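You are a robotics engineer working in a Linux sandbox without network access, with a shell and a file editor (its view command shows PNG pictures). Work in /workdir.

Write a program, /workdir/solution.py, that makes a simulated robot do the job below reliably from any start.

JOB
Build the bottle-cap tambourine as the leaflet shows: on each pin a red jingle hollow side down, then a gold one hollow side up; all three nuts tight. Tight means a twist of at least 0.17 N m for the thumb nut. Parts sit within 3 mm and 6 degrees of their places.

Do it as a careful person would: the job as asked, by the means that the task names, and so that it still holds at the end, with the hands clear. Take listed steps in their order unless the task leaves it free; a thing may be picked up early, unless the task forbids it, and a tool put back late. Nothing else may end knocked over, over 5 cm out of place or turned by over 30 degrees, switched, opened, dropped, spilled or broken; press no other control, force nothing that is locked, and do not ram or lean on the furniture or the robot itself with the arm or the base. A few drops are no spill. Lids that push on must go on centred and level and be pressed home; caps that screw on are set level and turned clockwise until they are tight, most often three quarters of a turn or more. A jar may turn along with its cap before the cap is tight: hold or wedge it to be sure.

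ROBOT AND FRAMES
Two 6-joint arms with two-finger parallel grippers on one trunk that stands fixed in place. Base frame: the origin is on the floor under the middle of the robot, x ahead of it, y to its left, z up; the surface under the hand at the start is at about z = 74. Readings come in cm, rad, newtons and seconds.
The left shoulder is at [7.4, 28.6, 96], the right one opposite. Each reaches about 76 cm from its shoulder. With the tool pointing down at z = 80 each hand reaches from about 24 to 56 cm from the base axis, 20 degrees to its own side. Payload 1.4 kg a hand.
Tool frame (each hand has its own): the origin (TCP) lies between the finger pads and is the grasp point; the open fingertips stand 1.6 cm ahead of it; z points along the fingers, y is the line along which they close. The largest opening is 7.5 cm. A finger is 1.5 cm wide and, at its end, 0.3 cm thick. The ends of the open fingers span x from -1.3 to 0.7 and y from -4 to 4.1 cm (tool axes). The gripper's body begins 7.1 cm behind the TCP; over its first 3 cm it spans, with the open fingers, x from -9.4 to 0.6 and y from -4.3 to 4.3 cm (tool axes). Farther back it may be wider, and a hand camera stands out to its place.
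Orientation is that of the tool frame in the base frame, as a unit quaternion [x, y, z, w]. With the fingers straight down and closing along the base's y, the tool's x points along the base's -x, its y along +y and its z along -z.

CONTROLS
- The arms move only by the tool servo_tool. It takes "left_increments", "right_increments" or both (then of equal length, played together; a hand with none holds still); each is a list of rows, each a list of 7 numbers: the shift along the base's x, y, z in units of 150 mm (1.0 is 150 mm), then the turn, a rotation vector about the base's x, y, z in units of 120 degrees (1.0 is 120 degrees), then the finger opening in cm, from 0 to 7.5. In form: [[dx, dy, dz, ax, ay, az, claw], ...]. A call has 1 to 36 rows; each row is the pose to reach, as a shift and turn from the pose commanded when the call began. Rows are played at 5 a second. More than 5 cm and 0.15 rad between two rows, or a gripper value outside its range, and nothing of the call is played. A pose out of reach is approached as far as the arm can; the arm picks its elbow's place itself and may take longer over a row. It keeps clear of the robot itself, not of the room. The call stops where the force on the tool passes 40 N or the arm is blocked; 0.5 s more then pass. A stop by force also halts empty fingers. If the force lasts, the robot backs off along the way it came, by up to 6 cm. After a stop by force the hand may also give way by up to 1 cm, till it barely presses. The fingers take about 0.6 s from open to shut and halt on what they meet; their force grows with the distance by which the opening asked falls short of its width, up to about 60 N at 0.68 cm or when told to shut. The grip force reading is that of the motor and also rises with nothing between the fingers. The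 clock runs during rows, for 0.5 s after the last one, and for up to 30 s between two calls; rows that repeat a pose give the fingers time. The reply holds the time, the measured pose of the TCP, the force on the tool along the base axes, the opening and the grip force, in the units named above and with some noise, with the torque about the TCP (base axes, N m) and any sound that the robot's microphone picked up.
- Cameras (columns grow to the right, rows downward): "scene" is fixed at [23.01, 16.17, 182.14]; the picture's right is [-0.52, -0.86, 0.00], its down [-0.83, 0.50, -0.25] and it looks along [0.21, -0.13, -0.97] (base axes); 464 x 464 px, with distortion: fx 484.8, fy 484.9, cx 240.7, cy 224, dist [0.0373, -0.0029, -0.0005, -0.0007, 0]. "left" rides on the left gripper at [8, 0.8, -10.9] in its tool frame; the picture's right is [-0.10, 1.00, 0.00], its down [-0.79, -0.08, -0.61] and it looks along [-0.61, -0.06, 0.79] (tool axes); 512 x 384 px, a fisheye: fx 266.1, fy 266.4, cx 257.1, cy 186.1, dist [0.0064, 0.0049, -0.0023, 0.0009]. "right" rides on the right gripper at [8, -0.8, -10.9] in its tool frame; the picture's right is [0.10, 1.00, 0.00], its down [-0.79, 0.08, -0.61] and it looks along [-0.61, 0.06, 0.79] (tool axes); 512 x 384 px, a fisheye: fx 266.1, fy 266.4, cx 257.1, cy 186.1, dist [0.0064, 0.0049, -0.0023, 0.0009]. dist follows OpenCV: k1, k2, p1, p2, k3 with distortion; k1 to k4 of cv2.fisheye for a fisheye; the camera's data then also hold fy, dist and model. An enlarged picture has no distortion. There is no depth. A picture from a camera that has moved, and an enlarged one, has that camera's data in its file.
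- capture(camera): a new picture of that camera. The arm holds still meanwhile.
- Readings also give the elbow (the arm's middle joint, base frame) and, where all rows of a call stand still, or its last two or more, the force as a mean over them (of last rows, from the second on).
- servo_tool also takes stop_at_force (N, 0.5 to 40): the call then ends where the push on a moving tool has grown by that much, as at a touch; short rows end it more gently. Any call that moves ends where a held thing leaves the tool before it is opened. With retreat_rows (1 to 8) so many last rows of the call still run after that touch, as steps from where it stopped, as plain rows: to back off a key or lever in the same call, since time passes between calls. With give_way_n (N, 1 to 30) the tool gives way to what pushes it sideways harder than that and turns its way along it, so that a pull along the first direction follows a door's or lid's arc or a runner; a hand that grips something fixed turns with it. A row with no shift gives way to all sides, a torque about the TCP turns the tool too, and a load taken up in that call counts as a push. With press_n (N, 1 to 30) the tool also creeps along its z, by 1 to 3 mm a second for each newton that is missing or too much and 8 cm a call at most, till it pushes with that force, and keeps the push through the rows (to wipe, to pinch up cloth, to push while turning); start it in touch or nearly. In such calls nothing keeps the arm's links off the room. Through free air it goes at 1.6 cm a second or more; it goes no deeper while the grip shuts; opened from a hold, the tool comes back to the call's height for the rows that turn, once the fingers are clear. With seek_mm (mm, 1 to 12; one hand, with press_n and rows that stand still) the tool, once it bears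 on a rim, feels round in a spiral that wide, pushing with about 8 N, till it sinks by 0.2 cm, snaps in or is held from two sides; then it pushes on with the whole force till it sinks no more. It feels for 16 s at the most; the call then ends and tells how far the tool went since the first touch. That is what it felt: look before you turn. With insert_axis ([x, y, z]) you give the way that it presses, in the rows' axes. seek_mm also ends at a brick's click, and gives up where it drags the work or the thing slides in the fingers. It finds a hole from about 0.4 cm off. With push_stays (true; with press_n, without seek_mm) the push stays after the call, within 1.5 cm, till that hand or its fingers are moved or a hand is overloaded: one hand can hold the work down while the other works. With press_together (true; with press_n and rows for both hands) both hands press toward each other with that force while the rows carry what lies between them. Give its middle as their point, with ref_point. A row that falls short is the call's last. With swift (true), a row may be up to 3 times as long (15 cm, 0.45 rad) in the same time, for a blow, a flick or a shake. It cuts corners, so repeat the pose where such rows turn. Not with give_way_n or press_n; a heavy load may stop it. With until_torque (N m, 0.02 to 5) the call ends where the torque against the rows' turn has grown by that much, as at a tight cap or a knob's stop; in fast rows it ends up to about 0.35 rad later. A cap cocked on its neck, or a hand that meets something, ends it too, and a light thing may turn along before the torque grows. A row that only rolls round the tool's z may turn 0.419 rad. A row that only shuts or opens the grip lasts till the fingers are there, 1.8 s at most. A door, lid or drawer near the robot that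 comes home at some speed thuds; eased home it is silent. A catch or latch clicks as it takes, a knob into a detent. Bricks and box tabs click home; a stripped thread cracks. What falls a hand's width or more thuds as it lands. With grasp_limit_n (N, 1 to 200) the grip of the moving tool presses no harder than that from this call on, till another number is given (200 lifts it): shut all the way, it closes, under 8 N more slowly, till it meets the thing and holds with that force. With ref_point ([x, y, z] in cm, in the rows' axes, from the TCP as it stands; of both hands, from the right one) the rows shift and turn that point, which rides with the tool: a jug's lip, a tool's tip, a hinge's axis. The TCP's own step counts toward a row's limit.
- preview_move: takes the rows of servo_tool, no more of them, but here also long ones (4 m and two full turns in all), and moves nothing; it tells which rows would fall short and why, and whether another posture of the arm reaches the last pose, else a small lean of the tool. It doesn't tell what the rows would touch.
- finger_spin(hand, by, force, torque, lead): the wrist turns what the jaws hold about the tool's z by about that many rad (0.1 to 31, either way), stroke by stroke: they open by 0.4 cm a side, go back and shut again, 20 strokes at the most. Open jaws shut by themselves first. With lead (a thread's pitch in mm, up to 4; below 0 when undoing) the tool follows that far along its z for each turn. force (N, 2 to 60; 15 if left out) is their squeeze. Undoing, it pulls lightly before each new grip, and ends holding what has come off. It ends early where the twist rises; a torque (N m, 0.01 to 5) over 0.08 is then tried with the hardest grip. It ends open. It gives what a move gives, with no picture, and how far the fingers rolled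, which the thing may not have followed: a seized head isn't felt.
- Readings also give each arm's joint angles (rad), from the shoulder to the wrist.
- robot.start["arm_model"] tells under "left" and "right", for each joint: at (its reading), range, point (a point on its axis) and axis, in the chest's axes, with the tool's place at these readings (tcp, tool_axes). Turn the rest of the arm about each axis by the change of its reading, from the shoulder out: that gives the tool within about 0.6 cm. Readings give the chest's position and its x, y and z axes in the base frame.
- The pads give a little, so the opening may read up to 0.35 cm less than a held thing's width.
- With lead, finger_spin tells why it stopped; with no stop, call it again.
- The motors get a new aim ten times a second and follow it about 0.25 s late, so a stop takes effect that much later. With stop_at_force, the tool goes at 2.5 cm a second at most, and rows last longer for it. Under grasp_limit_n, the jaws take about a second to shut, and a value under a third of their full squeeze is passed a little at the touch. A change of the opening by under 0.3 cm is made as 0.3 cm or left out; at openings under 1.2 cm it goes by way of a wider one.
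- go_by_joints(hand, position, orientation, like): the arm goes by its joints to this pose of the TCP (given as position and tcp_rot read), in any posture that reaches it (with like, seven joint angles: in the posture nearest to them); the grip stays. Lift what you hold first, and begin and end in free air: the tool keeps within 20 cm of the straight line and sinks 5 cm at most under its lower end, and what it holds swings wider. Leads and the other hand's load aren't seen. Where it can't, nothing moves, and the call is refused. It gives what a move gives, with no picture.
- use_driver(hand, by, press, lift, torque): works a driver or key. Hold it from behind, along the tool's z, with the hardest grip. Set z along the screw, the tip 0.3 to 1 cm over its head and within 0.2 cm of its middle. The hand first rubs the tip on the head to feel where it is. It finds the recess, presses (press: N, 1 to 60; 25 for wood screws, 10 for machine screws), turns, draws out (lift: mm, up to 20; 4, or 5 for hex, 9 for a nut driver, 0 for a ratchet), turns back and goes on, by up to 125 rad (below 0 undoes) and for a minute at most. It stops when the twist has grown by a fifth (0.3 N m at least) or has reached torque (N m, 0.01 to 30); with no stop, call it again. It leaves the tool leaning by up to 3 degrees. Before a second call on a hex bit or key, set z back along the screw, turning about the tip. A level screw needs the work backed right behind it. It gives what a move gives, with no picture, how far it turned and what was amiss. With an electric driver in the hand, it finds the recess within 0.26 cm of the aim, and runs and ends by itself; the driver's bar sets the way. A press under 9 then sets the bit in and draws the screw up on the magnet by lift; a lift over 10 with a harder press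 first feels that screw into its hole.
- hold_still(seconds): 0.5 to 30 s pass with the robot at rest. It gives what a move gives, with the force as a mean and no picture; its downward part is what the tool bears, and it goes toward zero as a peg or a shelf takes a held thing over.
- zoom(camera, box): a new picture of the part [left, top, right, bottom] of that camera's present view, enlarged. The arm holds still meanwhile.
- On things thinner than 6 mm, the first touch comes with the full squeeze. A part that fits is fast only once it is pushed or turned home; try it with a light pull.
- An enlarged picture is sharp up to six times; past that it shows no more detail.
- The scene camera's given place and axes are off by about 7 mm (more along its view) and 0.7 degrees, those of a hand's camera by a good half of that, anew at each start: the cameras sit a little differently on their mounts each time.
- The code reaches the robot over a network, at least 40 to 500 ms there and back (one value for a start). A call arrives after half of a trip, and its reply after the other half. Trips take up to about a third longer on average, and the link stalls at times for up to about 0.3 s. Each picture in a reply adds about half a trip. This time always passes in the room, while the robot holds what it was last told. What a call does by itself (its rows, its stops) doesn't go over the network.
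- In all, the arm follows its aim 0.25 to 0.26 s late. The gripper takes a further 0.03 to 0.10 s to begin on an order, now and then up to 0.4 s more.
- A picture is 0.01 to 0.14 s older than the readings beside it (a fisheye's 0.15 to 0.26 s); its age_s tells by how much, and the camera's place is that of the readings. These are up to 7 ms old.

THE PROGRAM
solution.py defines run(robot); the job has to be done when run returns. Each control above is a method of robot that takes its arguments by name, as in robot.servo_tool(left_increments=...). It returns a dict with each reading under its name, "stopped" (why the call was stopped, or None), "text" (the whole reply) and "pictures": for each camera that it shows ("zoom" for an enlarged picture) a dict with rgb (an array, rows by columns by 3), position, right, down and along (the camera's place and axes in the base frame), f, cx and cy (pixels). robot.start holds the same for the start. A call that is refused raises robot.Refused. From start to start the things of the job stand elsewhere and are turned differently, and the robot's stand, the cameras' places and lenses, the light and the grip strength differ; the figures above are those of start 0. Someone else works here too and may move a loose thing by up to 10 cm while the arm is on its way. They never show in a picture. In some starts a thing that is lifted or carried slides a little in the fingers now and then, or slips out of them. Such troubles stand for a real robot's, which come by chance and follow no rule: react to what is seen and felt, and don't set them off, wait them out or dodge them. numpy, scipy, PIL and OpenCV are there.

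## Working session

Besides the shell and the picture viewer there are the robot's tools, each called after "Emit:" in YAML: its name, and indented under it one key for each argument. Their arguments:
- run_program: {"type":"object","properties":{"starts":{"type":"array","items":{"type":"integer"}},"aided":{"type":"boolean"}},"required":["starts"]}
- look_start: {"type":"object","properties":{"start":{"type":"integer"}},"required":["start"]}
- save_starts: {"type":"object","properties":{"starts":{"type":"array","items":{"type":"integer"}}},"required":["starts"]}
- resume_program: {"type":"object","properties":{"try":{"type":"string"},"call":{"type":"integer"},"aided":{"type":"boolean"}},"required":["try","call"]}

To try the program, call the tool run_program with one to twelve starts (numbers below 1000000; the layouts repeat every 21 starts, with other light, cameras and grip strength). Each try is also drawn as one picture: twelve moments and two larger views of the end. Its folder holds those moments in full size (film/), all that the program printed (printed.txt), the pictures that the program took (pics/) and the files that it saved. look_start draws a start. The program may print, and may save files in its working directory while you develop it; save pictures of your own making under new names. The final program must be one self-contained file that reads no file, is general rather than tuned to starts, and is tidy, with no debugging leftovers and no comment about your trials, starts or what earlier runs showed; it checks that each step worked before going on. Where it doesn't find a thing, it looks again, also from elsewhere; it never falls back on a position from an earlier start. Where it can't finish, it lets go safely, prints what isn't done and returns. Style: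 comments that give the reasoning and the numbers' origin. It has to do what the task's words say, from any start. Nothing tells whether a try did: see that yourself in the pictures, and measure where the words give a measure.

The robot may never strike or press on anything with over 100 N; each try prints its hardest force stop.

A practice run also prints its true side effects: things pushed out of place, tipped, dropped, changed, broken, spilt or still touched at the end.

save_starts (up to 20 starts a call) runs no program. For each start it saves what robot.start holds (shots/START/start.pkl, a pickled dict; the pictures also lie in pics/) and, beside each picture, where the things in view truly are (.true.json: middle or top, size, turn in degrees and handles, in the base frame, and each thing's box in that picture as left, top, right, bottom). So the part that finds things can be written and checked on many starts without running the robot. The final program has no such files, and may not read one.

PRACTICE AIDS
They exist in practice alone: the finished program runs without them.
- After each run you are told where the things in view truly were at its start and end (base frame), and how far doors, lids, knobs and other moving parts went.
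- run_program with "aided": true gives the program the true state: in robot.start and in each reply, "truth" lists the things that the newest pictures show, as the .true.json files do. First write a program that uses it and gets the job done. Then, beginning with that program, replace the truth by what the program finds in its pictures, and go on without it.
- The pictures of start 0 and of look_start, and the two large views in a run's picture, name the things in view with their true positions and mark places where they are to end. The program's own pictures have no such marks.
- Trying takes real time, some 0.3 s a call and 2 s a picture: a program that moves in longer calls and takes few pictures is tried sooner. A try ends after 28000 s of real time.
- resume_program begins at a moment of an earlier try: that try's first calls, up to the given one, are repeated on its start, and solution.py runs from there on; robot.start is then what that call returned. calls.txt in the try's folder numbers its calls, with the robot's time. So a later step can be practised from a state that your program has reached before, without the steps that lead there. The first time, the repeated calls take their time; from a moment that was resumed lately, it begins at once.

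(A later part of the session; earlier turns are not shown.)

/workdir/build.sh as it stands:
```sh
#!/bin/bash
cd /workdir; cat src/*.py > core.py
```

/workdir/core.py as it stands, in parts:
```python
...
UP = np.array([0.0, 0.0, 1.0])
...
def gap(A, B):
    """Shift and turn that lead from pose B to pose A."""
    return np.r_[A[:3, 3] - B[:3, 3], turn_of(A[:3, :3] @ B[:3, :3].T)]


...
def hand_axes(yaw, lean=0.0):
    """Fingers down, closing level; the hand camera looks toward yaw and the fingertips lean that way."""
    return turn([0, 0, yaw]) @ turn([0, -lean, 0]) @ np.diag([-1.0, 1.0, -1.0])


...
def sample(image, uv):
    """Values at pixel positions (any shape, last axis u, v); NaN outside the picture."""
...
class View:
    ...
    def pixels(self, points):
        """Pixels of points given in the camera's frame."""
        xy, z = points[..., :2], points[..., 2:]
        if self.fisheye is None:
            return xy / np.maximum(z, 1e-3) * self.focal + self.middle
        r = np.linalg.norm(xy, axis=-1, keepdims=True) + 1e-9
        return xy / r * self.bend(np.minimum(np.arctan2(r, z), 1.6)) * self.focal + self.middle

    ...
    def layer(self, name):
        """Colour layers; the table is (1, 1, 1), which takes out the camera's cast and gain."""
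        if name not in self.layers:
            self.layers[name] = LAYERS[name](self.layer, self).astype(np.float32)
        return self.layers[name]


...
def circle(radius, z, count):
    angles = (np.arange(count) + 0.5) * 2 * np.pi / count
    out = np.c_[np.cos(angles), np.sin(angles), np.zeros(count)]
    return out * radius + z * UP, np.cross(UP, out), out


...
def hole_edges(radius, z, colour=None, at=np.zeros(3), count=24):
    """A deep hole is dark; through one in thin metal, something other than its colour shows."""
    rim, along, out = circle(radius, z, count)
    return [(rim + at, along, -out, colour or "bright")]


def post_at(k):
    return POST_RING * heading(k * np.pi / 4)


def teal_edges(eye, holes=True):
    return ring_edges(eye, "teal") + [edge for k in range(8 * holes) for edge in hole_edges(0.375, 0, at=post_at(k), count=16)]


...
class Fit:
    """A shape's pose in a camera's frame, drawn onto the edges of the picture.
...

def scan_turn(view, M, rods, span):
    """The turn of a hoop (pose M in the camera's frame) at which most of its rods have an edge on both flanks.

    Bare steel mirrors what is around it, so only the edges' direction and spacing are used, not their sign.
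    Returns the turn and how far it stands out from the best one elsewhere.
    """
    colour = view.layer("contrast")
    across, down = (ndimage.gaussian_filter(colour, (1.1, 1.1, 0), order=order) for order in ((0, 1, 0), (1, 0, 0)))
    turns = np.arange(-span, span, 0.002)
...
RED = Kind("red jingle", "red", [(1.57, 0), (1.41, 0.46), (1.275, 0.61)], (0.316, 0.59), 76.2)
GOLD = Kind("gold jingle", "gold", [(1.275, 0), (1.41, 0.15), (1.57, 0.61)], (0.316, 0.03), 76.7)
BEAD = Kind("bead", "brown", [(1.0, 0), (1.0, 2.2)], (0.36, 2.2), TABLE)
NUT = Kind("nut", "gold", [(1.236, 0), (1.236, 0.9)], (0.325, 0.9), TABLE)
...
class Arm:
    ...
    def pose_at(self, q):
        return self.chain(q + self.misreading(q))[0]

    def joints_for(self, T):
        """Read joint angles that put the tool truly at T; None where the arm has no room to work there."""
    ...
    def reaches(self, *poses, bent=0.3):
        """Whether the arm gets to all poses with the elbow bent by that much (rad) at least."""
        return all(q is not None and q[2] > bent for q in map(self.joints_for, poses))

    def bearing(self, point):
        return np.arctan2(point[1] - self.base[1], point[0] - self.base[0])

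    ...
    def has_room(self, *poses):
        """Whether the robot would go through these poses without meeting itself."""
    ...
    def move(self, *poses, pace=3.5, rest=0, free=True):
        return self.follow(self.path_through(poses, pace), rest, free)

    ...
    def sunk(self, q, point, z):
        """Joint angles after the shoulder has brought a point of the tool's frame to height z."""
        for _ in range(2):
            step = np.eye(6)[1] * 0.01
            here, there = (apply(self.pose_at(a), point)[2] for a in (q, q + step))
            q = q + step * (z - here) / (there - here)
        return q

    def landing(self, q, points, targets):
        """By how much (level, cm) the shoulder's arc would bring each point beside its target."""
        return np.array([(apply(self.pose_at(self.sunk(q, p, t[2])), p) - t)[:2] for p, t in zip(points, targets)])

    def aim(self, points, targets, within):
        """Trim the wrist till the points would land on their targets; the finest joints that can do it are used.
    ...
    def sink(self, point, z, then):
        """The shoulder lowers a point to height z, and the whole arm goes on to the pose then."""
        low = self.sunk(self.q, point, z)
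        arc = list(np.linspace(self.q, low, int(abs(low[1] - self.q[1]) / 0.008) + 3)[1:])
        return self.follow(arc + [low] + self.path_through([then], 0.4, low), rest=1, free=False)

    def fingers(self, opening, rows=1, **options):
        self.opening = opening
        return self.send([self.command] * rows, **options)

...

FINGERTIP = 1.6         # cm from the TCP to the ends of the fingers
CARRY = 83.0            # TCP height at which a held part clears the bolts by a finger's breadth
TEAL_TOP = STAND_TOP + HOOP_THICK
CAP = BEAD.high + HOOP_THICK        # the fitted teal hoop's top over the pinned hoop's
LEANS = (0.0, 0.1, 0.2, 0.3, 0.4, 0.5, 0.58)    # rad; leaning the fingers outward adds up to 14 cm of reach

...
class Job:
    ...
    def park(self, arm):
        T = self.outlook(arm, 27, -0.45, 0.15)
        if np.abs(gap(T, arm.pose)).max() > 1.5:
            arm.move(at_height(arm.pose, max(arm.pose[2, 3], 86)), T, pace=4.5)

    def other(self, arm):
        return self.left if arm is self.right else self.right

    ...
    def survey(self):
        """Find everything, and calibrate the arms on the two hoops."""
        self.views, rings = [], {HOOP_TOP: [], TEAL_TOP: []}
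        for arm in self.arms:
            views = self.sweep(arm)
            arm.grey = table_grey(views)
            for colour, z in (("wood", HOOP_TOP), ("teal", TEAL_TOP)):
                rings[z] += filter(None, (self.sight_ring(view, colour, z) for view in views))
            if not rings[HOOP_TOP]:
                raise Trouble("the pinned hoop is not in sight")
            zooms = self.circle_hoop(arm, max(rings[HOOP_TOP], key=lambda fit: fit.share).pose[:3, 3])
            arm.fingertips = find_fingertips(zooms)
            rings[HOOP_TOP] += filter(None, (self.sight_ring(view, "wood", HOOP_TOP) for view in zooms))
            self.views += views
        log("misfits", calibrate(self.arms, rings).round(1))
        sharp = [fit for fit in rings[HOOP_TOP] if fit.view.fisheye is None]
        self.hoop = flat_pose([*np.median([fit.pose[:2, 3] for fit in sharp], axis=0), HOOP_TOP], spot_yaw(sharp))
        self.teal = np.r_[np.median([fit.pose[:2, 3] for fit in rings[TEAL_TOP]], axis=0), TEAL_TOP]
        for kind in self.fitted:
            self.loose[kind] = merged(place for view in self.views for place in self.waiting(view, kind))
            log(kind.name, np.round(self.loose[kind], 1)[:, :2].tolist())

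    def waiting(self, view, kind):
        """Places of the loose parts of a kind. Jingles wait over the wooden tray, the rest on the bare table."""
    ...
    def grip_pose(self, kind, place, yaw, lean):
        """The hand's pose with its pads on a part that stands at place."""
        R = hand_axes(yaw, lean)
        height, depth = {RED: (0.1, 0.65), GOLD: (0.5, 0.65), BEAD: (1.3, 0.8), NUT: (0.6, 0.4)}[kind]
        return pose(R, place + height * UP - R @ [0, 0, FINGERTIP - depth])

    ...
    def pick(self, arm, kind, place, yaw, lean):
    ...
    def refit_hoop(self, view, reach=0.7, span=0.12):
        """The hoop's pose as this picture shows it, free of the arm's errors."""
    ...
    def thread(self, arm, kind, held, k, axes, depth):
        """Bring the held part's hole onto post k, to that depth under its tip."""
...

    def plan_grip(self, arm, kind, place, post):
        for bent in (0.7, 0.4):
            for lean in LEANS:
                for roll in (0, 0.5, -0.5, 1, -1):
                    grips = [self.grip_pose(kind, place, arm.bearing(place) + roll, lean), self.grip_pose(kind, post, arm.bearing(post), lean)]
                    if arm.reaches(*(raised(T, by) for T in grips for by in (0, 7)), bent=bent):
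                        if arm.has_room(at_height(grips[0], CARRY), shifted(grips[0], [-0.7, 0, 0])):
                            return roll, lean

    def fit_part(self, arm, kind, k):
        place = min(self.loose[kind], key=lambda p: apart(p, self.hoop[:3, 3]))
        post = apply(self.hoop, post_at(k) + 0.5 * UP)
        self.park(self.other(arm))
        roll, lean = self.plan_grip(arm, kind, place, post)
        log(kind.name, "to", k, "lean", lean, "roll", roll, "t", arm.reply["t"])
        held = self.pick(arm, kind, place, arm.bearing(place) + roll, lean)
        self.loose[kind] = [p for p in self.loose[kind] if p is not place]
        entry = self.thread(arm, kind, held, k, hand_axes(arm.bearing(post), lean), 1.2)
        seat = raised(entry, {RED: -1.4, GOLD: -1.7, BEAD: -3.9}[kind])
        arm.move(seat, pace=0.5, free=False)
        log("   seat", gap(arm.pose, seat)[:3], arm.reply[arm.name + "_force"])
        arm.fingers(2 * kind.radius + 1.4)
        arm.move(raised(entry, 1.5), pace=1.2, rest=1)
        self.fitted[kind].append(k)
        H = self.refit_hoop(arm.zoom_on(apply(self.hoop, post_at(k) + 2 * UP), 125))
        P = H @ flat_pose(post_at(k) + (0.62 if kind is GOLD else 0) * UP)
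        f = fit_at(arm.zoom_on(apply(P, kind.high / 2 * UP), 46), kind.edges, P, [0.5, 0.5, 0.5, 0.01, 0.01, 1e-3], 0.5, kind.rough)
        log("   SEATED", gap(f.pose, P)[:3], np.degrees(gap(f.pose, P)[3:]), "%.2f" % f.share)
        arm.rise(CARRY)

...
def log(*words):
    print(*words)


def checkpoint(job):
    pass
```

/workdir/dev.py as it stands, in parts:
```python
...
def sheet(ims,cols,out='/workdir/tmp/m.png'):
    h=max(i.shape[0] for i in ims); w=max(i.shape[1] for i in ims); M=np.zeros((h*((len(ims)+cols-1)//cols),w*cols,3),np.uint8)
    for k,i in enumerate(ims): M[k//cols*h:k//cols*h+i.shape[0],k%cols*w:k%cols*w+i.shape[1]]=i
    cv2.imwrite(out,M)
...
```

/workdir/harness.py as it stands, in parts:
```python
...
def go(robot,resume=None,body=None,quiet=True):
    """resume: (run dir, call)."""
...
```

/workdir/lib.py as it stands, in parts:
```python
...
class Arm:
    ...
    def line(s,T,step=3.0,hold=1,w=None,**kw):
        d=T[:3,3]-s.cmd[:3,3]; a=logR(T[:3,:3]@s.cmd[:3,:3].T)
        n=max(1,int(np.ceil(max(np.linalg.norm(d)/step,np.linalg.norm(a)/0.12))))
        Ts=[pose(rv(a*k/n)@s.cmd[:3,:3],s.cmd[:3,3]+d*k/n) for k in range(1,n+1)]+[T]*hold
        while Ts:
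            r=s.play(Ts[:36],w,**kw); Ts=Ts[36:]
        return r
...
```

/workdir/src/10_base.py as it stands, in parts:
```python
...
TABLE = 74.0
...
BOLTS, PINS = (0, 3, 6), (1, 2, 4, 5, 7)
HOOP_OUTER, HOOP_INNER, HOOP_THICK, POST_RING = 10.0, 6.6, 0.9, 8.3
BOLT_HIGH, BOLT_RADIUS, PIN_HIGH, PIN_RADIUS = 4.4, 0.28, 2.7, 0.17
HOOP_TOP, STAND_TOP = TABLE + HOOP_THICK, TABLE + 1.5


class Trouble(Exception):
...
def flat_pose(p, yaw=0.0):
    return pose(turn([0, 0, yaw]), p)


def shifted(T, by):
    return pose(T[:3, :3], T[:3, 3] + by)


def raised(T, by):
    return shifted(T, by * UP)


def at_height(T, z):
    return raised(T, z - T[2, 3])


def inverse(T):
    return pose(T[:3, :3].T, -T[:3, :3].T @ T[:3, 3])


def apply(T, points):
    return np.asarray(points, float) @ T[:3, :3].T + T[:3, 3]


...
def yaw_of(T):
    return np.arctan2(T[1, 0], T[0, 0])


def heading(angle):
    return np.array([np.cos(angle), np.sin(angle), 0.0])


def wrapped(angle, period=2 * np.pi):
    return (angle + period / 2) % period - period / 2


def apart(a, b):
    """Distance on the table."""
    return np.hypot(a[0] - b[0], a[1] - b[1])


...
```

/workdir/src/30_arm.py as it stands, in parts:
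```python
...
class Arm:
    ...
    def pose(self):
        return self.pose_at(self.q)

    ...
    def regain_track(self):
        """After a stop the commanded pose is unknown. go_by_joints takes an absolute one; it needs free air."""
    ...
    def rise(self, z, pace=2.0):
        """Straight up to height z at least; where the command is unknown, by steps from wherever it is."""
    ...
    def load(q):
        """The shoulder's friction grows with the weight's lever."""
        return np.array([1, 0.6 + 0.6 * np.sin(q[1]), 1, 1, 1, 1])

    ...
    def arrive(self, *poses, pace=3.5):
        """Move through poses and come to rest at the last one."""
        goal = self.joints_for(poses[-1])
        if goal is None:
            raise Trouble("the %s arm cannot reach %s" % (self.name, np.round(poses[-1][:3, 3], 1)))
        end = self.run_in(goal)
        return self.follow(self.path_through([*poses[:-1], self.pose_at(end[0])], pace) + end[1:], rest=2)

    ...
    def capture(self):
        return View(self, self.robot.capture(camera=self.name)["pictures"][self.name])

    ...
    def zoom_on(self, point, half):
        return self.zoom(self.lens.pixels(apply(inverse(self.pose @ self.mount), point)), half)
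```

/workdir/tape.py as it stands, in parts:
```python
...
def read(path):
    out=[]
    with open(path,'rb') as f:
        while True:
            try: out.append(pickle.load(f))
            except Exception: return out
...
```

```bash
cd /workdir && cut -c1-260 runs/012_start7/log.txt | tail -n +7
```

```text
[36]    preview every row is in reach
[36] bead to 0 lean 0.5 roll 0 t 38.3
[38]    found bead [25.8   3.06 74.24] share 1.00
[39]    grip off [-0.12  0.09 -0.2 ]
[40]    width 1.91 14.4
[43]    held [ 0.08 -0.07 -0.11] [ 0.29  0.2  -0.16] share 0.69
[45]    hoop [-0.11 -0.05 -0.03] [-0.11  0.14 -0.11] share 0.77 margin 5.9
[45]    miss [[0.09 0.08]]
[46]    aimed True 2.9 s [[0.01 0.01]]
[47]    hoop [ 0.01  0.03 -0.02] [-0.09  0.14  0.03] share 0.79 margin 6.0
[47]    final [[ 0.   -0.02]]
[48]    down [-0.01  0.13 -1.32] [3.0, -2.6, 0.2]
[49]    seat [ 0.01 -0.01 -0.04] [1.3, -0.2, 3.0]
[52]    hoop [0.07 0.13 0.03] [-0.09  0.17  0.13] share 0.74 margin 4.5
[53]    SEATED [ 0.23 -0.25  0.18] [-0.12 -0.01  0.  ] 0.87
[54] checkpoint
[55]    preview every row is in reach
[55] bead to 3 lean 0.0 roll 0 t 107.6
[57]    found bead [23.88 11.13 74.19] share 0.88
[58]    grip off [-0.04  0.07 -0.08]
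[59]    width 1.91 15.0
[62]    held [ 0.05 -0.   -0.09] [0.21 0.38 0.  ] share 0.58
[64]    hoop [-0.04 -0.1   0.02] [ 0.06  0.35 -0.39] share 0.60 margin 3.3
[64]    miss [[-0.16  0.21]]
[67]    aimed True 7.8 s [[-0.03  0.04]]
[68]    hoop [ 0.06 -0.01  0.01] [0.01 0.28 0.06] share 0.59 margin 3.1
[68]    miss [[-0.08  0.05]]
[70]    aimed True 5.3 s [[ 0.   -0.03]]
[71]    hoop [-0.02  0.01  0.03] [ 0.08  0.26 -0.03] share 0.61 margin 3.1
[71]    final [[ 0.03 -0.04]]
[72]    down [-0.07  0.05 -1.3 ] [-3.0, 1.6, -0.4]
[73]    seat [0.02 0.01 0.05] [0.1, 0.3, 3.3]
[76]    hoop [ 0.01 -0.03  0.05] [0.01 0.18 0.09] share 0.62 margin 2.5
[77]    SEATED [ 0.07 -0.06 -0.01] [ 0.03  0.03 -0.  ] 0.78
[78] checkpoint
[79]    preview left hand would fall short: row 2 (row 2: the arm would meet the robot's body; short by 5.8 cm and 0.0 rad; no clear posture reaches the last pose from here; it does with the tool turned by [0.052, 0.244, -0.035] rad about the base axes)
[80]    preview left hand would fall short: row 2 (row 2: the arm would meet the robot's body; short by 2.7 cm and 0.0 rad; no clear posture reaches the last pose from here; it does with the tool turned by [0.122, 0.227, 0.0] rad about the base axes)
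[81]    preview left hand would fall short: row 2 (row 2: the arm would meet the robot's body; short by 5.6 cm and 0.0 rad; no clear posture reaches the last pose from here; it does with the tool turned by [-0.017, 0.262, -0.052] rad about the base axes)
[82]    preview left hand would fall short: row 2 (row 2: the arm would meet the robot's body; short by 1.7 cm and 0.0 rad; no clear posture reaches the last pose from here; it does with the tool turned by [0.0, 0.262, 0.0] rad about the base axes)
[83]    preview left hand would fall short: row 2 (row 2: the arm would meet the robot's body; short by 6.5 cm and 0.0 rad; no clear posture reaches the last pose from here; it does with the tool turned by [-0.192, 0.471, -0.087] rad about the base axes)
[84]    preview left hand would fall short: row 2 (row 2: the arm would meet the robot's body; short by 6.2 cm and 0.0 rad; no clear posture reaches the last pose from here; it does with the tool turned by [-0.279, 0.401, -0.175] rad about the base axes)
[85]    preview left hand would fall short: row 2 (row 2: the arm would meet the robot's body; short by 4.9 cm and 0.0 rad; no clear posture reaches the last pose from here; it does with the tool turned by [0.122, 0.227, 0.0] rad about the base axes)
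[86]    preview left hand would fall short: row 2 (row 2: the arm would meet the robot's body; short by 5.8 cm and 0.0 rad; no clear posture reaches the last pose from here; it does with the tool turned by [-0.017, 0.244, -0.087] rad about the base axes)
[87]    preview left hand would fall short: row 2 (row 2: the arm would meet the robot's body; short by 2.9 cm and 0.0 rad; no clear posture reaches the last pose from here; it does with the tool turned by [0.0, 0.262, -0.017] rad about the base axes)
[88]    preview left hand would fall short: row 2 (row 2: the arm would meet the robot's body; short by 5.9 cm and 0.0 rad; no clear posture reaches the last pose from here; it does with the tool turned by [-0.192, 0.471, -0.122] rad about the base axes)
[89]    preview left hand would fall short: row 2 (row 2: the arm would meet the robot's body; short by 6.7 cm and 0.0 rad; no clear posture reaches the last pose from here; it does with the tool turned by [-0.262, 0.384, -0.227] rad about the base axes)
[90]    preview left hand would fall short: row 2 (row 2: the arm would meet the robot's body; short by 5.8 cm and 0.0 rad; no clear posture reaches the last pose from here; it does with the tool turned by [0.244, 0.471, -0.017] rad about the base axes)
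[91]    preview left hand would fall short: row 2 (row 2: the arm would meet the robot's body; short by 5.9 cm and 0.0 rad; no clear posture reaches the last pose from here; it does with the tool turned by [-0.017, 0.244, -0.105] rad about the base axes)
[92]    preview left hand would fall short: row 2 (row 2: the arm would meet the robot's body; short by 4.1 cm and 0.0 rad; no clear posture reaches the last pose from here; it does with the tool turned by [-0.017, 0.524, -0.017] rad about the base axes)
[93]    preview left hand would fall short: row 2 (row 2: the arm would meet the robot's body; short by 5.4 cm and 0.0 rad; no clear posture reaches the last pose from here; it does with the tool turned by [0.192, 0.436, -0.209] rad about the base axes)
[94]    preview left hand would fall short: row 2 (row 2: the arm would meet the robot's body; short by 7.0 cm and 0.0 rad; no clear posture reaches the last pose from here; it does with the tool turned by [-0.244, 0.367, -0.262] rad about the base axes)
[95]    preview left hand would fall short: row 2 (row 2: the arm would meet the robot's body; short by 6.6 cm and 0.0 rad; no clear posture reaches the last pose from here; it does with the tool turned by [0.244, 0.471, -0.017] rad about the base axes)
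[96]    preview left hand would fall short: row 2 (row 2: the arm would meet the robot's body; short by 6.1 cm and 0.0 rad; no clear posture reaches the last pose from here; it does with the tool turned by [-0.017, 0.227, -0.14] rad about the base axes)
[97]    preview left hand would fall short: row 2 (row 2: the arm would meet the robot's body; short by 5.3 cm and 0.0 rad; no clear posture reaches the last pose from here; it does with the tool turned by [-0.017, 0.524, -0.017] rad about the base axes)
[98]    preview left hand would fall short: row 2 (row 2: the arm would meet the robot's body; short by 4.7 cm and 0.0 rad; no clear posture reaches the last pose from here; it does with the tool turned by [0.192, 0.419, -0.262] rad about the base axes)
[99]    preview left hand would fall short: row 2 (row 2: the arm would meet the robot's body; short by 7.1 cm and 0.017 rad; no clear posture reaches the last pose from here; it does with the tool turned by [0.14, 0.454, -0.209] rad about the base axes)
[100]    preview left hand would fall short: row 2 (row 2: the arm would meet the robot's body; short by 7.0 cm and 0.0 rad; no clear posture reaches the last pose from here; it does with the tool turned by [0.244, 0.471, -0.017] rad about the base axes)
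[101]    preview left hand would fall short: row 2 (row 2: the arm would meet the robot's body; short by 6.3 cm and 0.0 rad; no clear posture reaches the last pose from here; it does with the tool turned by [-0.017, 0.209, -0.157] rad about the base axes)
[102]    preview left hand would fall short: row 2 (row 2: the arm would meet the robot's body; short by 6.3 cm and 0.0 rad; no clear posture reaches the last pose from here; it does with the tool turned by [-0.017, 0.524, -0.017] rad about the base axes)
[103]    preview left hand would fall short: row 2 (row 2: the arm would meet the robot's body; short by 4.1 cm and 0.0 rad; no clear posture reaches the last pose from here; it does with the tool turned by [-0.105, 0.209, -0.105] rad about the base axes)
[104]    preview left hand would fall short: row 2 (row 2: the arm would meet the robot's body; short by 5.8 cm and 0.0 rad; no clear posture reaches the last pose from here; it does with the tool turned by [0.052, 0.244, -0.035] rad about the base axes)
[105]    preview left hand would fall short: row 2 (row 2: the arm would meet the robot's body; short by 2.7 cm and 0.0 rad; no clear posture reaches the last pose from here; it does with the tool turned by [0.122, 0.227, 0.0] rad about the base axes)
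[106]    preview left hand would fall short: row 2 (row 2: the arm would meet the robot's body; short by 5.6 cm and 0.0 rad; no clear posture reaches the last pose from here; it does with the tool turned by [-0.017, 0.262, -0.052] rad about the base axes)
[107]    preview left hand would fall short: row 2 (row 2: the arm would meet the robot's body; short by 1.7 cm and 0.0 rad; no clear posture reaches the last pose from here; it does with the tool turned by [0.0, 0.262, 0.0] rad about the base axes)
[108]    preview left hand would fall short: row 2 (row 2: the arm would meet the robot's body; short by 6.5 cm and 0.0 rad; no clear posture reaches the last pose from here; it does with the tool turned by [-0.192, 0.471, -0.087] rad about the base axes)
[109]    preview left hand would fall short: row 2 (row 2: the arm would meet the robot's body; short by 6.2 cm and 0.0 rad; no clear posture reaches the last pose from here; it does with the tool turned by [-0.279, 0.401, -0.175] rad about the base axes)
[110]    preview left hand would fall short: row 2 (row 2: the arm would meet the robot's body; short by 4.9 cm and 0.0 rad; no clear posture reaches the last pose from here; it does with the tool turned by [0.122, 0.227, 0.0] rad about the base axes)
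[111]    preview left hand would fall short: row 2 (row 2: the arm would meet the robot's body; short by 5.8 cm and 0.0 rad; no clear posture reaches the last pose from here; it does with the tool turned by [-0.017, 0.244, -0.087] rad about the base axes)
[112]    preview left hand would fall short: row 2 (row 2: the arm would meet the robot's body; short by 2.9 cm and 0.0 rad; no clear posture reaches the last pose from here; it does with the tool turned by [0.0, 0.262, -0.017] rad about the base axes)
[113]    preview left hand would fall short: row 2 (row 2: the arm would meet the robot's body; short by 5.9 cm and 0.0 rad; no clear posture reaches the last pose from here; it does with the tool turned by [-0.192, 0.471, -0.122] rad about the base axes)
[114]    preview left hand would fall short: row 2 (row 2: the arm would meet the robot's body; short by 6.7 cm and 0.0 rad; no clear posture reaches the last pose from here; it does with the tool turned by [-0.262, 0.384, -0.227] rad about the base axes)
[115]    preview left hand would fall short: row 2 (row 2: the arm would meet the robot's body; short by 5.8 cm and 0.0 rad; no clear posture reaches the last pose from here; it does with the tool turned by [0.244, 0.471, -0.017] rad about the base axes)
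[116]    preview left hand would fall short: row 2 (row 2: the arm would meet the robot's body; short by 5.9 cm and 0.0 rad; no clear posture reaches the last pose from here; it does with the tool turned by [-0.017, 0.244, -0.105] rad about the base axes)
[117]    preview left hand would fall short: row 2 (row 2: the arm would meet the robot's body; short by 4.1 cm and 0.0 rad; no clear posture reaches the last pose from here; it does with the tool turned by [-0.017, 0.524, -0.017] rad about the base axes)
[118]    preview left hand would fall short: row 2 (row 2: the arm would meet the robot's body; short by 5.4 cm and 0.0 rad; no clear posture reaches the last pose from here; it does with the tool turned by [0.192, 0.436, -0.209] rad about the base axes)
[119]    preview left hand would fall short: row 2 (row 2: the arm would meet the robot's body; short by 7.0 cm and 0.0 rad; no clear posture reaches the last pose from here; it does with the tool turned by [-0.244, 0.367, -0.262] rad about the base axes)
[120]    preview left hand would fall short: row 2 (row 2: the arm would meet the robot's body; short by 6.6 cm and 0.0 rad; no clear posture reaches the last pose from here; it does with the tool turned by [0.244, 0.471, -0.017] rad about the base axes)
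[121]    preview left hand would fall short: row 2 (row 2: the arm would meet the robot's body; short by 6.1 cm and 0.0 rad; no clear posture reaches the last pose from here; it does with the tool turned by [-0.017, 0.227, -0.14] rad about the base axes)
[122]    preview left hand would fall short: row 2 (row 2: the arm would meet the robot's body; short by 5.3 cm and 0.0 rad; no clear posture reaches the last pose from here; it does with the tool turned by [-0.017, 0.524, -0.017] rad about the base axes)
[123]    preview left hand would fall short: row 2 (row 2: the arm would meet the robot's body; short by 4.7 cm and 0.0 rad; no clear posture reaches the last pose from here; it does with the tool turned by [0.192, 0.419, -0.262] rad about the base axes)
[124]    preview left hand would fall short: row 2 (row 2: the arm would meet the robot's body; short by 7.1 cm and 0.017 rad; no clear posture reaches the last pose from here; it does with the tool turned by [0.14, 0.454, -0.209] rad about the base axes)
[125]    preview left hand would fall short: row 2 (row 2: the arm would meet the robot's body; short by 7.0 cm and 0.0 rad; no clear posture reaches the last pose from here; it does with the tool turned by [0.244, 0.471, -0.017] rad about the base axes)
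[126]    preview left hand would fall short: row 2 (row 2: the arm would meet the robot's body; short by 6.3 cm and 0.0 rad; no clear posture reaches the last pose from here; it does with the tool turned by [-0.017, 0.209, -0.157] rad about the base axes)
[127]    preview left hand would fall short: row 2 (row 2: the arm would meet the robot's body; short by 6.3 cm and 0.0 rad; no clear posture reaches the last pose from here; it does with the tool turned by [-0.017, 0.524, -0.017] rad about the base axes)
[128]    preview left hand would fall short: row 2 (row 2: the arm would meet the robot's body; short by 4.1 cm and 0.0 rad; no clear posture reaches the last pose from here; it does with the tool turned by [-0.105, 0.209, -0.105] rad about the base axes)
[128] Traceback (most recent call last):
  File "/workdir/harness.py", line 31, in go
    try: (body or core.Job.steps)(job)
         ~~~~~~~~~~~~~~~~~~~~~~~~^^^^^
  File "solution.py", line 7, in body
    for k in posts: job.fit_part(arm,kind,k); core.checkpoint(job)
                    ~~~~~~~~~~~~^^^^^^^^^^^^
  File "/workdir/core.py", line 1017, in fit_part
    roll, lean = self.plan_grip(arm, kind, place, post)
    ^^^^^^^^^^
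TypeError: cannot unpack non-iterable NoneType object
```

```bash
cd /workdir && sed -i '/log("   preview", text\[:300\])/d' src/30_arm.py && ./build.sh && cat > solution.py <<'E'
import sys; sys.path.insert(0,'/workdir')
import harness, core
from core import *
def body(job):
    L,R=job.arms
    R.rise(88); R.arrive(pose(hand_axes(0,0),[42,-22,86]))
    for n in range(2):
        R.lost=True; T=R.read; R.regain_track(); core.log('regain',gap(R.read,T),R.reply['t'])
        G=pose(hand_axes(0,0),[42-n,-22,86]); R.arrive(G); core.log('arrive',gap(R.pose,G))
    L.rise(90); L.arrive(pose(hand_axes(-1.2,0.95),[36,8,93]))
    v=L.capture(); v2=L.zoom_on(R.pose[:3,3]+10*UP,120)
    import pickle; pickle.dump((v2.rgb,v2.focal,v2.middle,v2.pose,R.pose),open('hand.pkl','wb'))
    R.arrive(pose(hand_axes(1.3,0),[42,-22,86]))
    v2=L.zoom_on(R.pose[:3,3]+10*UP,120); pickle.dump((v2.rgb,v2.focal,v2.middle,v2.pose,R.pose),open('hand2.pkl','wb'))
def run(robot):
    harness.go(robot,resume=('012_start7',78),body=body)
E
```

```text
(no output)
```

Emit:
resume_program:
  try: "012_start7"
  call: 78

```text
start 7: the program ran to its end; ended at 174 s after 11 calls; force stops 0; side effects: none; picture: runs/013_start7/film.png
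truly, at the start (base frame, cm): pinned hoop middle [43.4, -4.0, 76.6], turned 0.0 degrees; teal hoop middle [36.8, 26.0, 75.9], turned -90.0 degrees; red jingle middle [39.0, -27.0, 76.5], turned -101.0 degrees; gold jingle middle [44.5, -28.1, 77.0], turned -101.0 degrees; red jingle middle [38.0, -32.1, 76.5], turned -78.0 degrees; gold jingle middle [43.5, -33.2, 77.0], turned -78.0 degrees; red jingle middle [37.0, -37.2, 76.5], turned -55.0 degrees; gold jingle middle [42.5, -38.3, 77.0], turned -55.0 degrees; red jingle middle [35.9, -42.3, 76.5], turned -32.0 degrees; gold jingle middle [41.4, -43.4, 77.0], turned -32.0 degrees; red jingle middle [34.9, -47.4, 76.5], turned -9.0 degrees; gold jingle middle [40.4, -48.5, 77.0], turned -9.0 degrees; spacer bead middle [27.3, 3.1, 75.1], turned 46.0 degrees; spacer bead middle [25.3, 11.1, 75.1], turned -53.0 degrees; spacer bead middle [21.1, 8.1, 75.1], turned -74.0 degrees; thumb nut middle [28.3, -15.2, 74.4], turned -66.0 degrees
truly, at the end (base frame, cm): pinned hoop middle [43.4, -4.0, 76.6], turned 1.0 degrees; teal hoop middle [36.8, 26.0, 75.9], turned -90.0 degrees; red jingle middle [39.0, -27.0, 76.5], turned -101.0 degrees; gold jingle middle [44.5, -28.1, 77.0], turned -101.0 degrees; red jingle middle [38.0, -32.1, 76.5], turned -78.0 degrees; gold jingle middle [43.5, -33.2, 77.0], turned -78.0 degrees; red jingle middle [37.0, -37.2, 76.5], turned -55.0 degrees; gold jingle middle [42.5, -38.3, 77.0], turned -55.0 degrees; red jingle middle [35.9, -42.3, 76.5], turned -32.0 degrees; gold jingle middle [41.4, -43.4, 77.0], turned -32.0 degrees; red jingle middle [34.9, -47.4, 76.5], turned -9.0 degrees; gold jingle middle [40.4, -48.5, 77.0], turned -9.0 degrees; spacer bead middle [49.3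, -9.9, 76.0], turned 57.0 degrees; spacer bead middle [43.4, 4.3, 76.0], turned -43.0 degrees; spacer bead middle [21.1, 8.1, 75.1], turned -74.0 degrees; thumb nut middle [28.3, -15.2, 74.4], turned -66.0 degrees
```

```bash
cd /workdir && D=$(ls -d runs/013*); cut -c1-200 $D/log.txt; cat > tmp/a.py <<E
from dev import *
ims=[]
for n,ax in(('hand',0),('hand2',1)):
    rgb,f,c,C,T=pickle.load(open('$D/%s.pkl'%n,'rb'))
    z,x=np.meshgrid(np.arange(-24,4,0.05),np.arange(-16,16,0.05),indexing='ij')
    P=apply(inverse(C)@T,np.stack([x*(ax==0),x*(ax==1),z],-1)); im=np.nan_to_num(sample(rgb.astype(np.float32),P[...,:2]/P[...,2:]*f+c)).astype(np.uint8)[...,::-1].copy()
    for a in range(-15,16,5): cv2.line(im,((a+16)*20,0),((a+16)*20,560),(0,255,0),1); cv2.putText(im,str(a),((a+16)*20,12),0,0.4,(0,255,255),1)
    for a in range(-20,4,5): cv2.line(im,(0,(a+24)*20),(640,(a+24)*20),(0,255,0),1); cv2.putText(im,str(a),(0,(a+24)*20),0,0.4,(0,255,255),1)
    ims.append(im)
sheet(ims,2)
E
./py tmp/a.py
```

```text
[80] regain [ 0.   -0.02  0.01  0.   -0.    0.  ] 154.5
[81] arrive [-0.02 -0.01  0.02  0.   -0.    0.  ]
[82] regain [-0.02 -0.01 -0.01  0.    0.    0.  ] 158.0
[83] arrive [-0.05  0.04 -0.15 -0.    0.    0.  ]
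```

View /workdir/tmp/m.png

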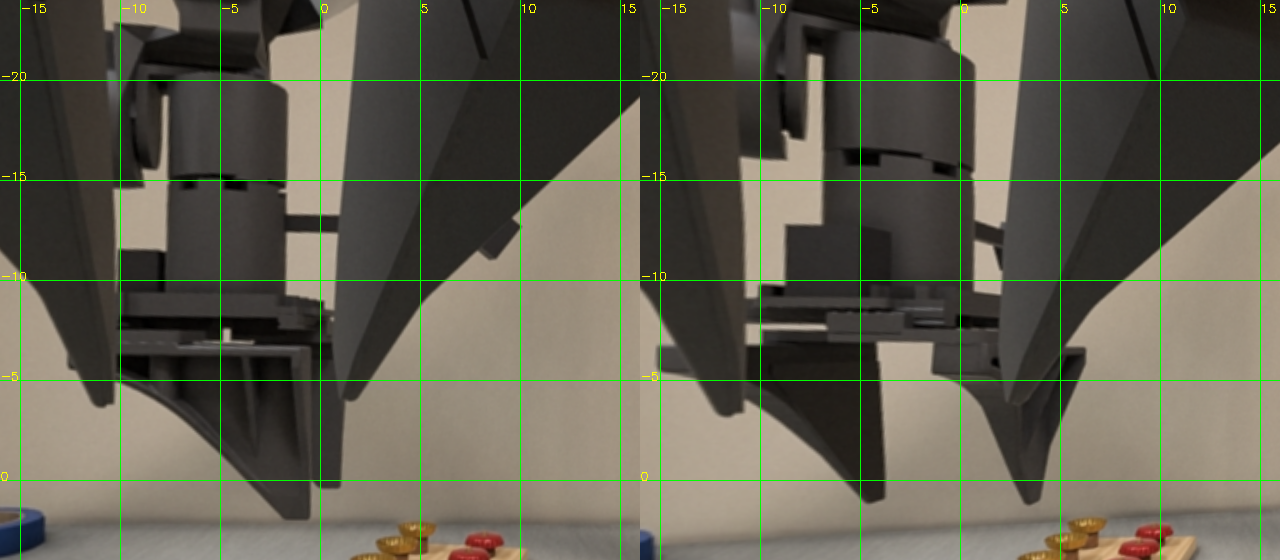

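```bash
cd /workdir && cat > src/38_room.py <<'E'


# ---------------------------------------------------------------- room for the hand

def hand_points(opening):
    """Points on the hand's outside (tool frame). The fingers are plates that flare away from the camera."""
    points = [[x, y, -7.1] for x in np.linspace(-9.4, 0.6, 8) for y in np.linspace(-4.3, 4.3, 7)]
    points += [[x, y, z] for x, z in ((8, -10.7), (9.6, -12.4)) for y in (-2, 0, 2)]
    for z in np.linspace(FINGERTIP, -5, 10):
        far, thick = (np.interp(z, [-5, -4, -2.5, 0, FINGERTIP], v) for v in ([-9.4, -7, -4.8, -2.7, -1.3], [2.2, 1.8, 1.3, 0.7, 0.3]))
        for x in np.arange(0.7, far - 0.1, -0.5):
            points += [[x, side * (opening / 2 + y), z] for side in (1, -1) for y in (0, thick / 2, thick)]
    return np.array(points)


def ring_discs(centre, top):
    """Obstacles are upright discs: x, y, radius, height of the top."""
    return [[*(centre + POST_RING * heading(a))[:2], 1.7, top] for a in np.arange(0, 2 * np.pi, 0.15)]


def clearance(points, discs):
    """The least distance of any point from any disc, sideways or upward."""
    discs = np.array(discs)
    sideways = np.linalg.norm(points[:, None, :2] - discs[:, :2], axis=2) - discs[:, 2]
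    return np.maximum(sideways, points[:, 2:] - discs[:, 3]).min()
E
python3 - <<'E'
p='/workdir/src/10_base.py'; s=open(p).read()
s=s.replace('''HOOP_TOP, STAND_TOP = TABLE + HOOP_THICK, TABLE + 1.5
''','''HOOP_TOP, STAND_TOP = TABLE + HOOP_THICK, TABLE + 1.5
FINGERTIP = 1.6         # from the TCP to the ends of the fingers
''')
open(p,'w').write(s)
p='/workdir/src/20_vision.py'; s=open(p).read()
s=s.replace('hole_edges(0.375, 0, at=post_at(k), count=16)','hole_edges(0.375, 0, "any", post_at(k), 16)')
s=s.replace('''def scan_turn(''','''def spot_holes(view, M):
    """The turn (mod 45 degrees) of the teal hoop's eight holes: there the colour differs from that nearby."""
    points = circle(POST_RING, 0, 720)[0]
    colour = sample(view.layer("contrast"), view.pixels(apply(M, points)))
    odd = np.linalg.norm(colour - ndimage.median_filter(np.nan_to_num(colour), (41, 1), mode="wrap"), axis=1)
    odd = ndimage.uniform_filter1d(np.minimum(np.nan_to_num(odd), 0.06), 9, mode="wrap")      # a hole spans 5 degrees
    return np.radians((odd.reshape(8, 90).sum(0).argmax() + 0.5) / 2)


def scan_turn(''')
open(p,'w').write(s)
p='/workdir/src/40_job.py'; s=open(p).read()
s=s.replace('''FINGERTIP = 1.6         # cm from the TCP to the ends of the fingers
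''','')
s=s.replace('''0.5, 0.58)    # rad;''','''0.5, 0.58, -0.15, -0.3)    # rad;''')
a=s.index('    def plan_grip(self'); b=s.index('        self.loose[kind] = [p for p in self.loose[kind] if p is not place]')
s=s[:a]+'''    def obstacles(self, but=None):
        discs = [[*self.stand[:2], 12.5, STAND_TOP]] + ring_discs(self.hoop[:3, 3], HOOP_TOP + CAP * self.capped)
        discs += [] if self.capped else ring_discs(self.teal, TEAL_TOP)
        discs += [[*place[:2], 3.8, TABLE + 1.3] for place in self.pegs]
        for k in range(8):
            x, y, _ = apply(self.hoop, post_at(k))
            discs += [[x, y, 0.3, HOOP_TOP + (PIN_HIGH if k in PINS else BOLT_HIGH)]]
            discs += [[x, y, kind.radius, HOOP_TOP + SEAT[kind] + kind.high] for kind in self.fitted if k in self.fitted[kind]]
        return discs + [[*p[:2], kind.radius, p[2] + kind.high] for kind in self.loose for p in self.loose[kind] if p is not but]

    def stance(self, arm, kind, place, lean, bent):
        """A yaw at which the hand, leaning so, has reach and room to hold a part at place."""
        for roll in (0, 0.5, -0.5, 1, -1, 1.5, -1.5):
            yaw = arm.bearing(place) + roll
            T = self.grip_pose(kind, place, yaw, lean)
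            if (arm.reaches(T, at_height(T, CARRY), bent=bent)
                    and clearance(apply(T, hand_points(2 * kind.radius + 1.4)), self.obstacles(place)) > 0.15
                    and (place[0] > 28 or arm.has_room(at_height(T, CARRY), shifted(T, [-0.7, 0, 0])))):
                return yaw

    def carry_plan(self, arms, kind, place, goal, leans=LEANS):
        """An arm, a lean, and yaws for both ends; the lean has to stay, so that the part stays level."""
        for bent in (0.7, 0.4):
            for lean in leans:
                for arm in arms:
                    last = self.stance(arm, kind, goal, lean, bent)
                    first = None if last is None else self.stance(arm, kind, place, lean, bent)
                    if first is not None:
                        return arm, lean, first, last

    def ferry(self, kind, place, goal):
        arm, lean, first, last = self.carry_plan(self.arms, kind, place, goal)
        log("ferry", kind.name, arm.name, lean)
        self.park(self.other(arm))
        held = self.pick(arm, kind, place, first, lean)
        self.loose[kind] = [p for p in self.loose[kind] if p is not place]
        R = hand_axes(last, lean)
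        T = pose(R, goal - R @ held[:3, 3])
        arm.move(at_height(T, CARRY), raised(T, 1.5))
        arm.move(raised(T, -0.1), pace=0.5, free=False)
        arm.fingers(2 * kind.radius + 1.4)
        arm.rise(CARRY)
        self.loose[kind].append(goal)

    def teal_pose(self, view, guess, reach):
        ring = Fit(view, lambda eye: teal_edges(eye, False), guess, [1, 1, 0.5, 0.03, 0.03, 1e-3], reach)
        angle = wrapped(spot_holes(view, ring.local), np.pi / 4)
        fit = Fit(view, teal_edges, ring.local @ flat_pose([0, 0, 0], angle), [0.1, 0.1, 0.1, 0.01, 0.01, 0.02], 0.15)
        log("   teal", gap(fit.local, guess)[:3], np.degrees(angle), "share %.2f %.2f" % (ring.share, fit.share))
        return fit

    def ring_grips(self, arm, ring):
        """Hand poses in a ring's frame (origin on its top), across its width and midway between two posts."""
        for k in sorted(range(8), key=lambda k: apart(apply(ring, post_at(k + 0.5)), arm.base)):
            for way in (1, -1):
                R = hand_axes((k + 0.5) * np.pi / 4 + way * np.pi / 2)
                # The flared finger meets the inner wall from x = -2 to 0.7; its tip stays just over the underside.
                yield pose(R, post_at(k + 0.5) - R @ [-0.6, 0, FINGERTIP - 0.8])

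    def fit_teal(self):
        arm = self.left
        self.park(self.right)
        ring = flat_pose(self.teal)
        T = next(ring @ G for G in self.ring_grips(arm, ring) if arm.reaches(ring @ G, raised(ring @ G, 8), bent=0.6))
        arm.opening = 5.0
        arm.arrive(at_height(T, 84))
        view = arm.capture()
        ring = self.teal_pose(view, inverse(view.pose) @ ring, 1.0).pose
        ring = flat_pose([*ring[:2, 3], TEAL_TOP], yaw_of(ring))
        G = next(G for G in self.ring_grips(arm, ring) if arm.reaches(ring @ G, raised(ring @ G, 8), bent=0.6) and arm.has_room(ring @ G))
        T = ring @ G
        arm.arrive(at_height(T, 84), raised(T, 2))
        view = arm.capture()
        seen = self.teal_pose(view, inverse(view.pose) @ ring, 0.5).pose
        ring = flat_pose(seen[:3, 3], yaw_of(seen))
        arm.arrive(ring @ G, pace=1.5)
        arm.fingers(0, grasp_limit_n=200)
        log("   width", arm.width, arm.reply[arm.name + "_grip_force"])
        held = inverse(arm.pose) @ ring
        arm.move(raised(arm.pose, 1.5), pace=0.5)
        arm.move(at_height(arm.pose, 85), rest=1)
        was = held
        held = arm.mount @ self.teal_pose(arm.capture(), inverse(arm.mount) @ held, 0.6).local
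        log("   held", gap(held, was)[:3], np.degrees(gap(held, was)[3:]))
        turns = [flat_pose([0, 0, 0], k * np.pi / 4) for k in range(8)]
        turns.sort(key=lambda Z: apart((self.hoop @ Z @ inverse(held))[:3, 3], arm.base))
        Z = next(Z for Z in turns if arm.reaches(*(raised(self.hoop @ Z @ inverse(held), z) for z in (CAP, 9)), bent=0.6))
        held = held @ inverse(Z)
        points = apply(held, [post_at(k) - HOOP_THICK * UP for k in BOLTS])
        H = self.hoop
        for attempt in range(4):
            entry = raised(flat_pose(H[:3, 3], yaw_of(H)) @ inverse(held), BOLT_HIGH + HOOP_THICK)
            hover = arm.pose_at(arm.sunk(arm.joints_for(entry), held[:3, 3], H[2, 3] + BOLT_HIGH + HOOP_THICK + 0.7))
            arm.arrive(at_height(hover, max(arm.pose[2, 3], hover[2, 3])), hover)
            for look in range(4):
                view = arm.capture()
                H = self.refit_hoop(view)
                held = arm.mount @ self.teal_pose(view, inverse(arm.mount) @ held, 0.3).local
                points = apply(held, [post_at(k) - HOOP_THICK * UP for k in BOLTS])
                tips = apply(H, [post_at(k) + BOLT_HIGH * UP for k in BOLTS])
                miss = np.linalg.norm(arm.landing(arm.q, points, tips), axis=1).max()
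                log("   miss", arm.landing(arm.q, points, tips).ravel(), "heights", (apply(arm.pose, points) - tips)[:, 2])
                if miss < 0.1 or miss > 0.3 or look == 3 or not arm.aim(points, tips, 0.07):
                    break
            if miss > 0.1:
                continue
            point, tip = points.mean(0), tips.mean(0)
            entry = arm.pose_at(arm.sunk(arm.q, point, tip[2]))
            arm.sink(point, tip[2] - 0.5, raised(entry, -1.2))
            view = arm.capture()
            seen = self.teal_pose(view, inverse(arm.mount) @ held, 0.6).pose
            log("   down", (apply(arm.pose, points) - tips)[:, 2], (apply(seen, [post_at(k) - HOOP_THICK * UP for k in BOLTS]) - tips)[:, 2], arm.reply[arm.name + "_force"])
            if (apply(seen, [post_at(k) - HOOP_THICK * UP for k in BOLTS]) - tips)[:, 2].max() < -0.3:
                break
            arm.move(raised(arm.pose, 1.5), pace=0.6, free=False)
        arm.move(raised(entry, -2.2), pace=0.4, free=False)
        arm.fingers(5.0)
        arm.move(raised(entry, 2), pace=1.2, rest=1)
        self.capped = True
        self.refit_hoop(arm.capture())
        arm.rise(CARRY + 2)

    def fit_part(self, kind, k):
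        place = min(self.loose[kind], key=lambda p: apart(p, self.hoop[:3, 3]))
        post = apply(self.hoop, post_at(k) + (SEAT[kind] + 0.5) * UP)
        arm, lean, first, last = self.carry_plan(self.arms, kind, place, post, LEANS[:1] if kind is NUT else LEANS)
        self.park(self.other(arm))
        log(kind.name, "to", k, arm.name, "lean", lean, "rolls", first - arm.bearing(place), last - arm.bearing(post), "t", arm.reply["t"])
        held = self.pick(arm, kind, place, first, lean)
'''+s[b:]
s=s.replace('''        entry = self.thread(arm, kind, held, k, hand_axes(arm.bearing(post), lean), 1.2)
''','''        entry = self.thread(arm, kind, held, k, hand_axes(last, lean), 0.6 if kind is NUT else 1.2)
        if kind is NUT:
            self.last = arm, entry, held
            return
''')
s=s.replace('''CAP = BEAD.high''','''SEAT = {RED: 0.0, GOLD: 0.62, BEAD: 0.0, NUT: 3.1}
CAP = BEAD.high''')
s=s.replace('''            log(kind.name, np.round(self.loose[kind], 1)[:, :2].tolist())
''','''            log(kind.name, np.round(self.loose[kind], 1)[:, :2].tolist())
        self.stand, self.pegs = self.teal, self.loose[RED] + self.loose[GOLD]
''')
open(p,'w').write(s)
E
./build.sh; cat > solution.py <<'E'
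import sys; sys.path.insert(0,'/workdir')
import harness, core
from core import *
def body(job):
    job.stand, job.pegs = job.teal, job.loose[RED] + job.loose[GOLD]
    job.ferry(BEAD,job.loose[BEAD][0],np.array([28.,8,TABLE]))
    job.fit_part(BEAD,6); core.checkpoint(job)
    job.fit_teal(); core.checkpoint(job)
def run(robot):
    harness.go(robot,resume=('012_start7',78),body=body)
E
```

```text
(no output)
```

Emit:
resume_program:
  try: "012_start7"
  call: 78

```text
start 7: the program ran to its end; ended at 256 s after 62 calls; force stops 0; side effects: none; picture: runs/014_start7/film.png
truly, at the start (base frame, cm): pinned hoop middle [43.4, -4.0, 76.6], turned 0.0 degrees; teal hoop middle [36.8, 26.0, 75.9], turned -90.0 degrees; red jingle middle [39.0, -27.0, 76.5], turned -101.0 degrees; gold jingle middle [44.5, -28.1, 77.0], turned -101.0 degrees; red jingle middle [38.0, -32.1, 76.5], turned -78.0 degrees; gold jingle middle [43.5, -33.2, 77.0], turned -78.0 degrees; red jingle middle [37.0, -37.2, 76.5], turned -55.0 degrees; gold jingle middle [42.5, -38.3, 77.0], turned -55.0 degrees; red jingle middle [35.9, -42.3, 76.5], turned -32.0 degrees; gold jingle middle [41.4, -43.4, 77.0], turned -32.0 degrees; red jingle middle [34.9, -47.4, 76.5], turned -9.0 degrees; gold jingle middle [40.4, -48.5, 77.0], turned -9.0 degrees; spacer bead middle [27.3, 3.1, 75.1], turned 46.0 degrees; spacer bead middle [25.3, 11.1, 75.1], turned -53.0 degrees; spacer bead middle [21.1, 8.1, 75.1], turned -74.0 degrees; thumb nut middle [28.3, -15.2, 74.4], turned -66.0 degrees
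truly, at the end (base frame, cm): pinned hoop middle [43.4, -4.0, 76.6], turned 1.0 degrees; teal hoop middle [43.4, -4.1, 77.5], turned -90.0 degrees; red jingle middle [39.0, -27.0, 76.5], turned -101.0 degrees; gold jingle middle [44.5, -28.1, 77.0], turned -101.0 degrees; red jingle middle [38.0, -32.1, 76.5], turned -78.0 degrees; gold jingle middle [43.5, -33.2, 77.0], turned -78.0 degrees; red jingle middle [37.0, -37.2, 76.5], turned -55.0 degrees; gold jingle middle [42.5, -38.3, 77.0], turned -55.0 degrees; red jingle middle [35.9, -42.3, 76.5], turned -32.0 degrees; gold jingle middle [41.4, -43.4, 77.0], turned -32.0 degrees; red jingle middle [34.9, -47.4, 76.5], turned -9.0 degrees; gold jingle middle [40.4, -48.5, 77.0], turned -9.0 degrees; spacer bead middle [49.3, -9.9, 76.0], turned 57.0 degrees; spacer bead middle [43.3, 4.3, 76.0], turned -43.0 degrees; spacer bead middle [37.6, -9.9, 76.0], turned -12.0 degrees; thumb nut middle [28.3, -15.2, 74.4], turned -66.0 degrees
```

```bash
cd /workdir && D=$(ls -d runs/* | tail -1); cut -c1-200 $D/log.txt | head -70
```

```text
[81] ferry bead left 0.0
[83]    found bead [19.69  8.19 74.25] share 0.80
[84]    grip off [ 0.08 -0.13  0.04]
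[85]    width 1.91 15.1
[88]    held [ 0.06 -0.04 -0.11] [0.12 0.39 0.01] share 0.71
[93] bead to 6 left lean 0.0 rolls 0.0 1.5 t 169.5
[95]    found bead [27.94  7.95 74.15] share 0.96
[96]    grip off [-0.04  0.04 -0.01]
[97]    width 1.95 14.7
[100]    held [ 0.07  0.01 -0.07] [-0.    0.37  0.  ] share 0.65
[102]    hoop [-0.07 -0.1   0.11] [0.04 0.52 0.01] share 0.64 margin 1.7
[102]    miss [[0.04 0.14]]
[103]    aimed True 2.8 s [[-0.02  0.03]]
[104]    hoop [0.04 0.04 0.11] [0.09 0.51 0.03] share 0.62 margin 2.2
[104]    final [[-0.07  0.  ]]
[105]    down [-0.02 -0.07 -1.2 ] [-0.1, 0.0, -0.4]
[106]    seat [-0.04 -0.09  0.23] [0.4, -0.5, 4.1]
[109]    hoop [ 0.03 -0.02  0.14] [0.05 0.5  0.02] share 0.62 margin 1.5
[110]    SEATED [ 0.02  0.02 -0.06] [ 0.08 -0.1  -0.  ] 0.86
[110] checkpoint
[112]    teal [-0.05  0.11 -0.14] -0.24999999999999717 share 0.81 0.79
[115]    teal [-0.11  0.13 -0.15] -0.24999999999999717 share 0.76 0.76
[117]    width 3.43 55.8
[120]    teal [-0.2  -0.38 -0.3 ] 2.750000000000001 share 0.77 0.77
[120]    held [ 0.5  -0.15 -0.  ] [ 0.29 -0.   -2.63]
[122]    hoop [0.01 0.16 0.11] [-0.16 -0.01  0.15] share 0.54 margin 0.8
[122]    teal [-0.  0.  0.] -0.24999999999999717 share 0.78 0.81
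[122]    miss [-0.23 -0.3  -0.15 -0.26 -0.24 -0.22] heights [0.38 0.3  0.4 ]
[124]    hoop [-0.01 -0.02  0.12] [-0.15 -0.04  0.01] share 0.53 margin 0.9
[124]    teal [-0.  0. -0.] -0.24999999999999717 share 0.78 0.81
[124]    miss [-0.15 -0.08 -0.12 -0.03 -0.17 -0.02] heights [0.54 0.48 0.55]
[131]    hoop [0.06 0.06 0.11] [-0.18  0.01 -0.  ] share 0.52 margin 1.0
[131]    teal [-0. -0.  0.] -0.24999999999999717 share 0.78 0.81
[131]    miss [-0.08 -0.11 -0.04 -0.05 -0.08 -0.06] heights [0.59 0.52 0.53]
[133]    hoop [-0.    0.03  0.1 ] [-0.17  0.04  0.09] share 0.52 margin 1.1
[133]    teal [-0.  0.  0.] -0.24999999999999717 share 0.78 0.80
[133]    miss [-0.02 -0.05  0.02  0.02 -0.01  0.  ] heights [0.63 0.59 0.54]
[135]    teal [-0. -0.  0.] -0.24999999999999717 share 0.78 0.78
[135]    down [-1.57 -1.38 -1.55] [-1.58 -1.37 -1.57] [2.6, -3.0, -0.8]
[139]    hoop [ 0.03 -0.08  0.13] [0.04 0.09 0.24] share 0.83 margin 0.0
[140] checkpoint
```

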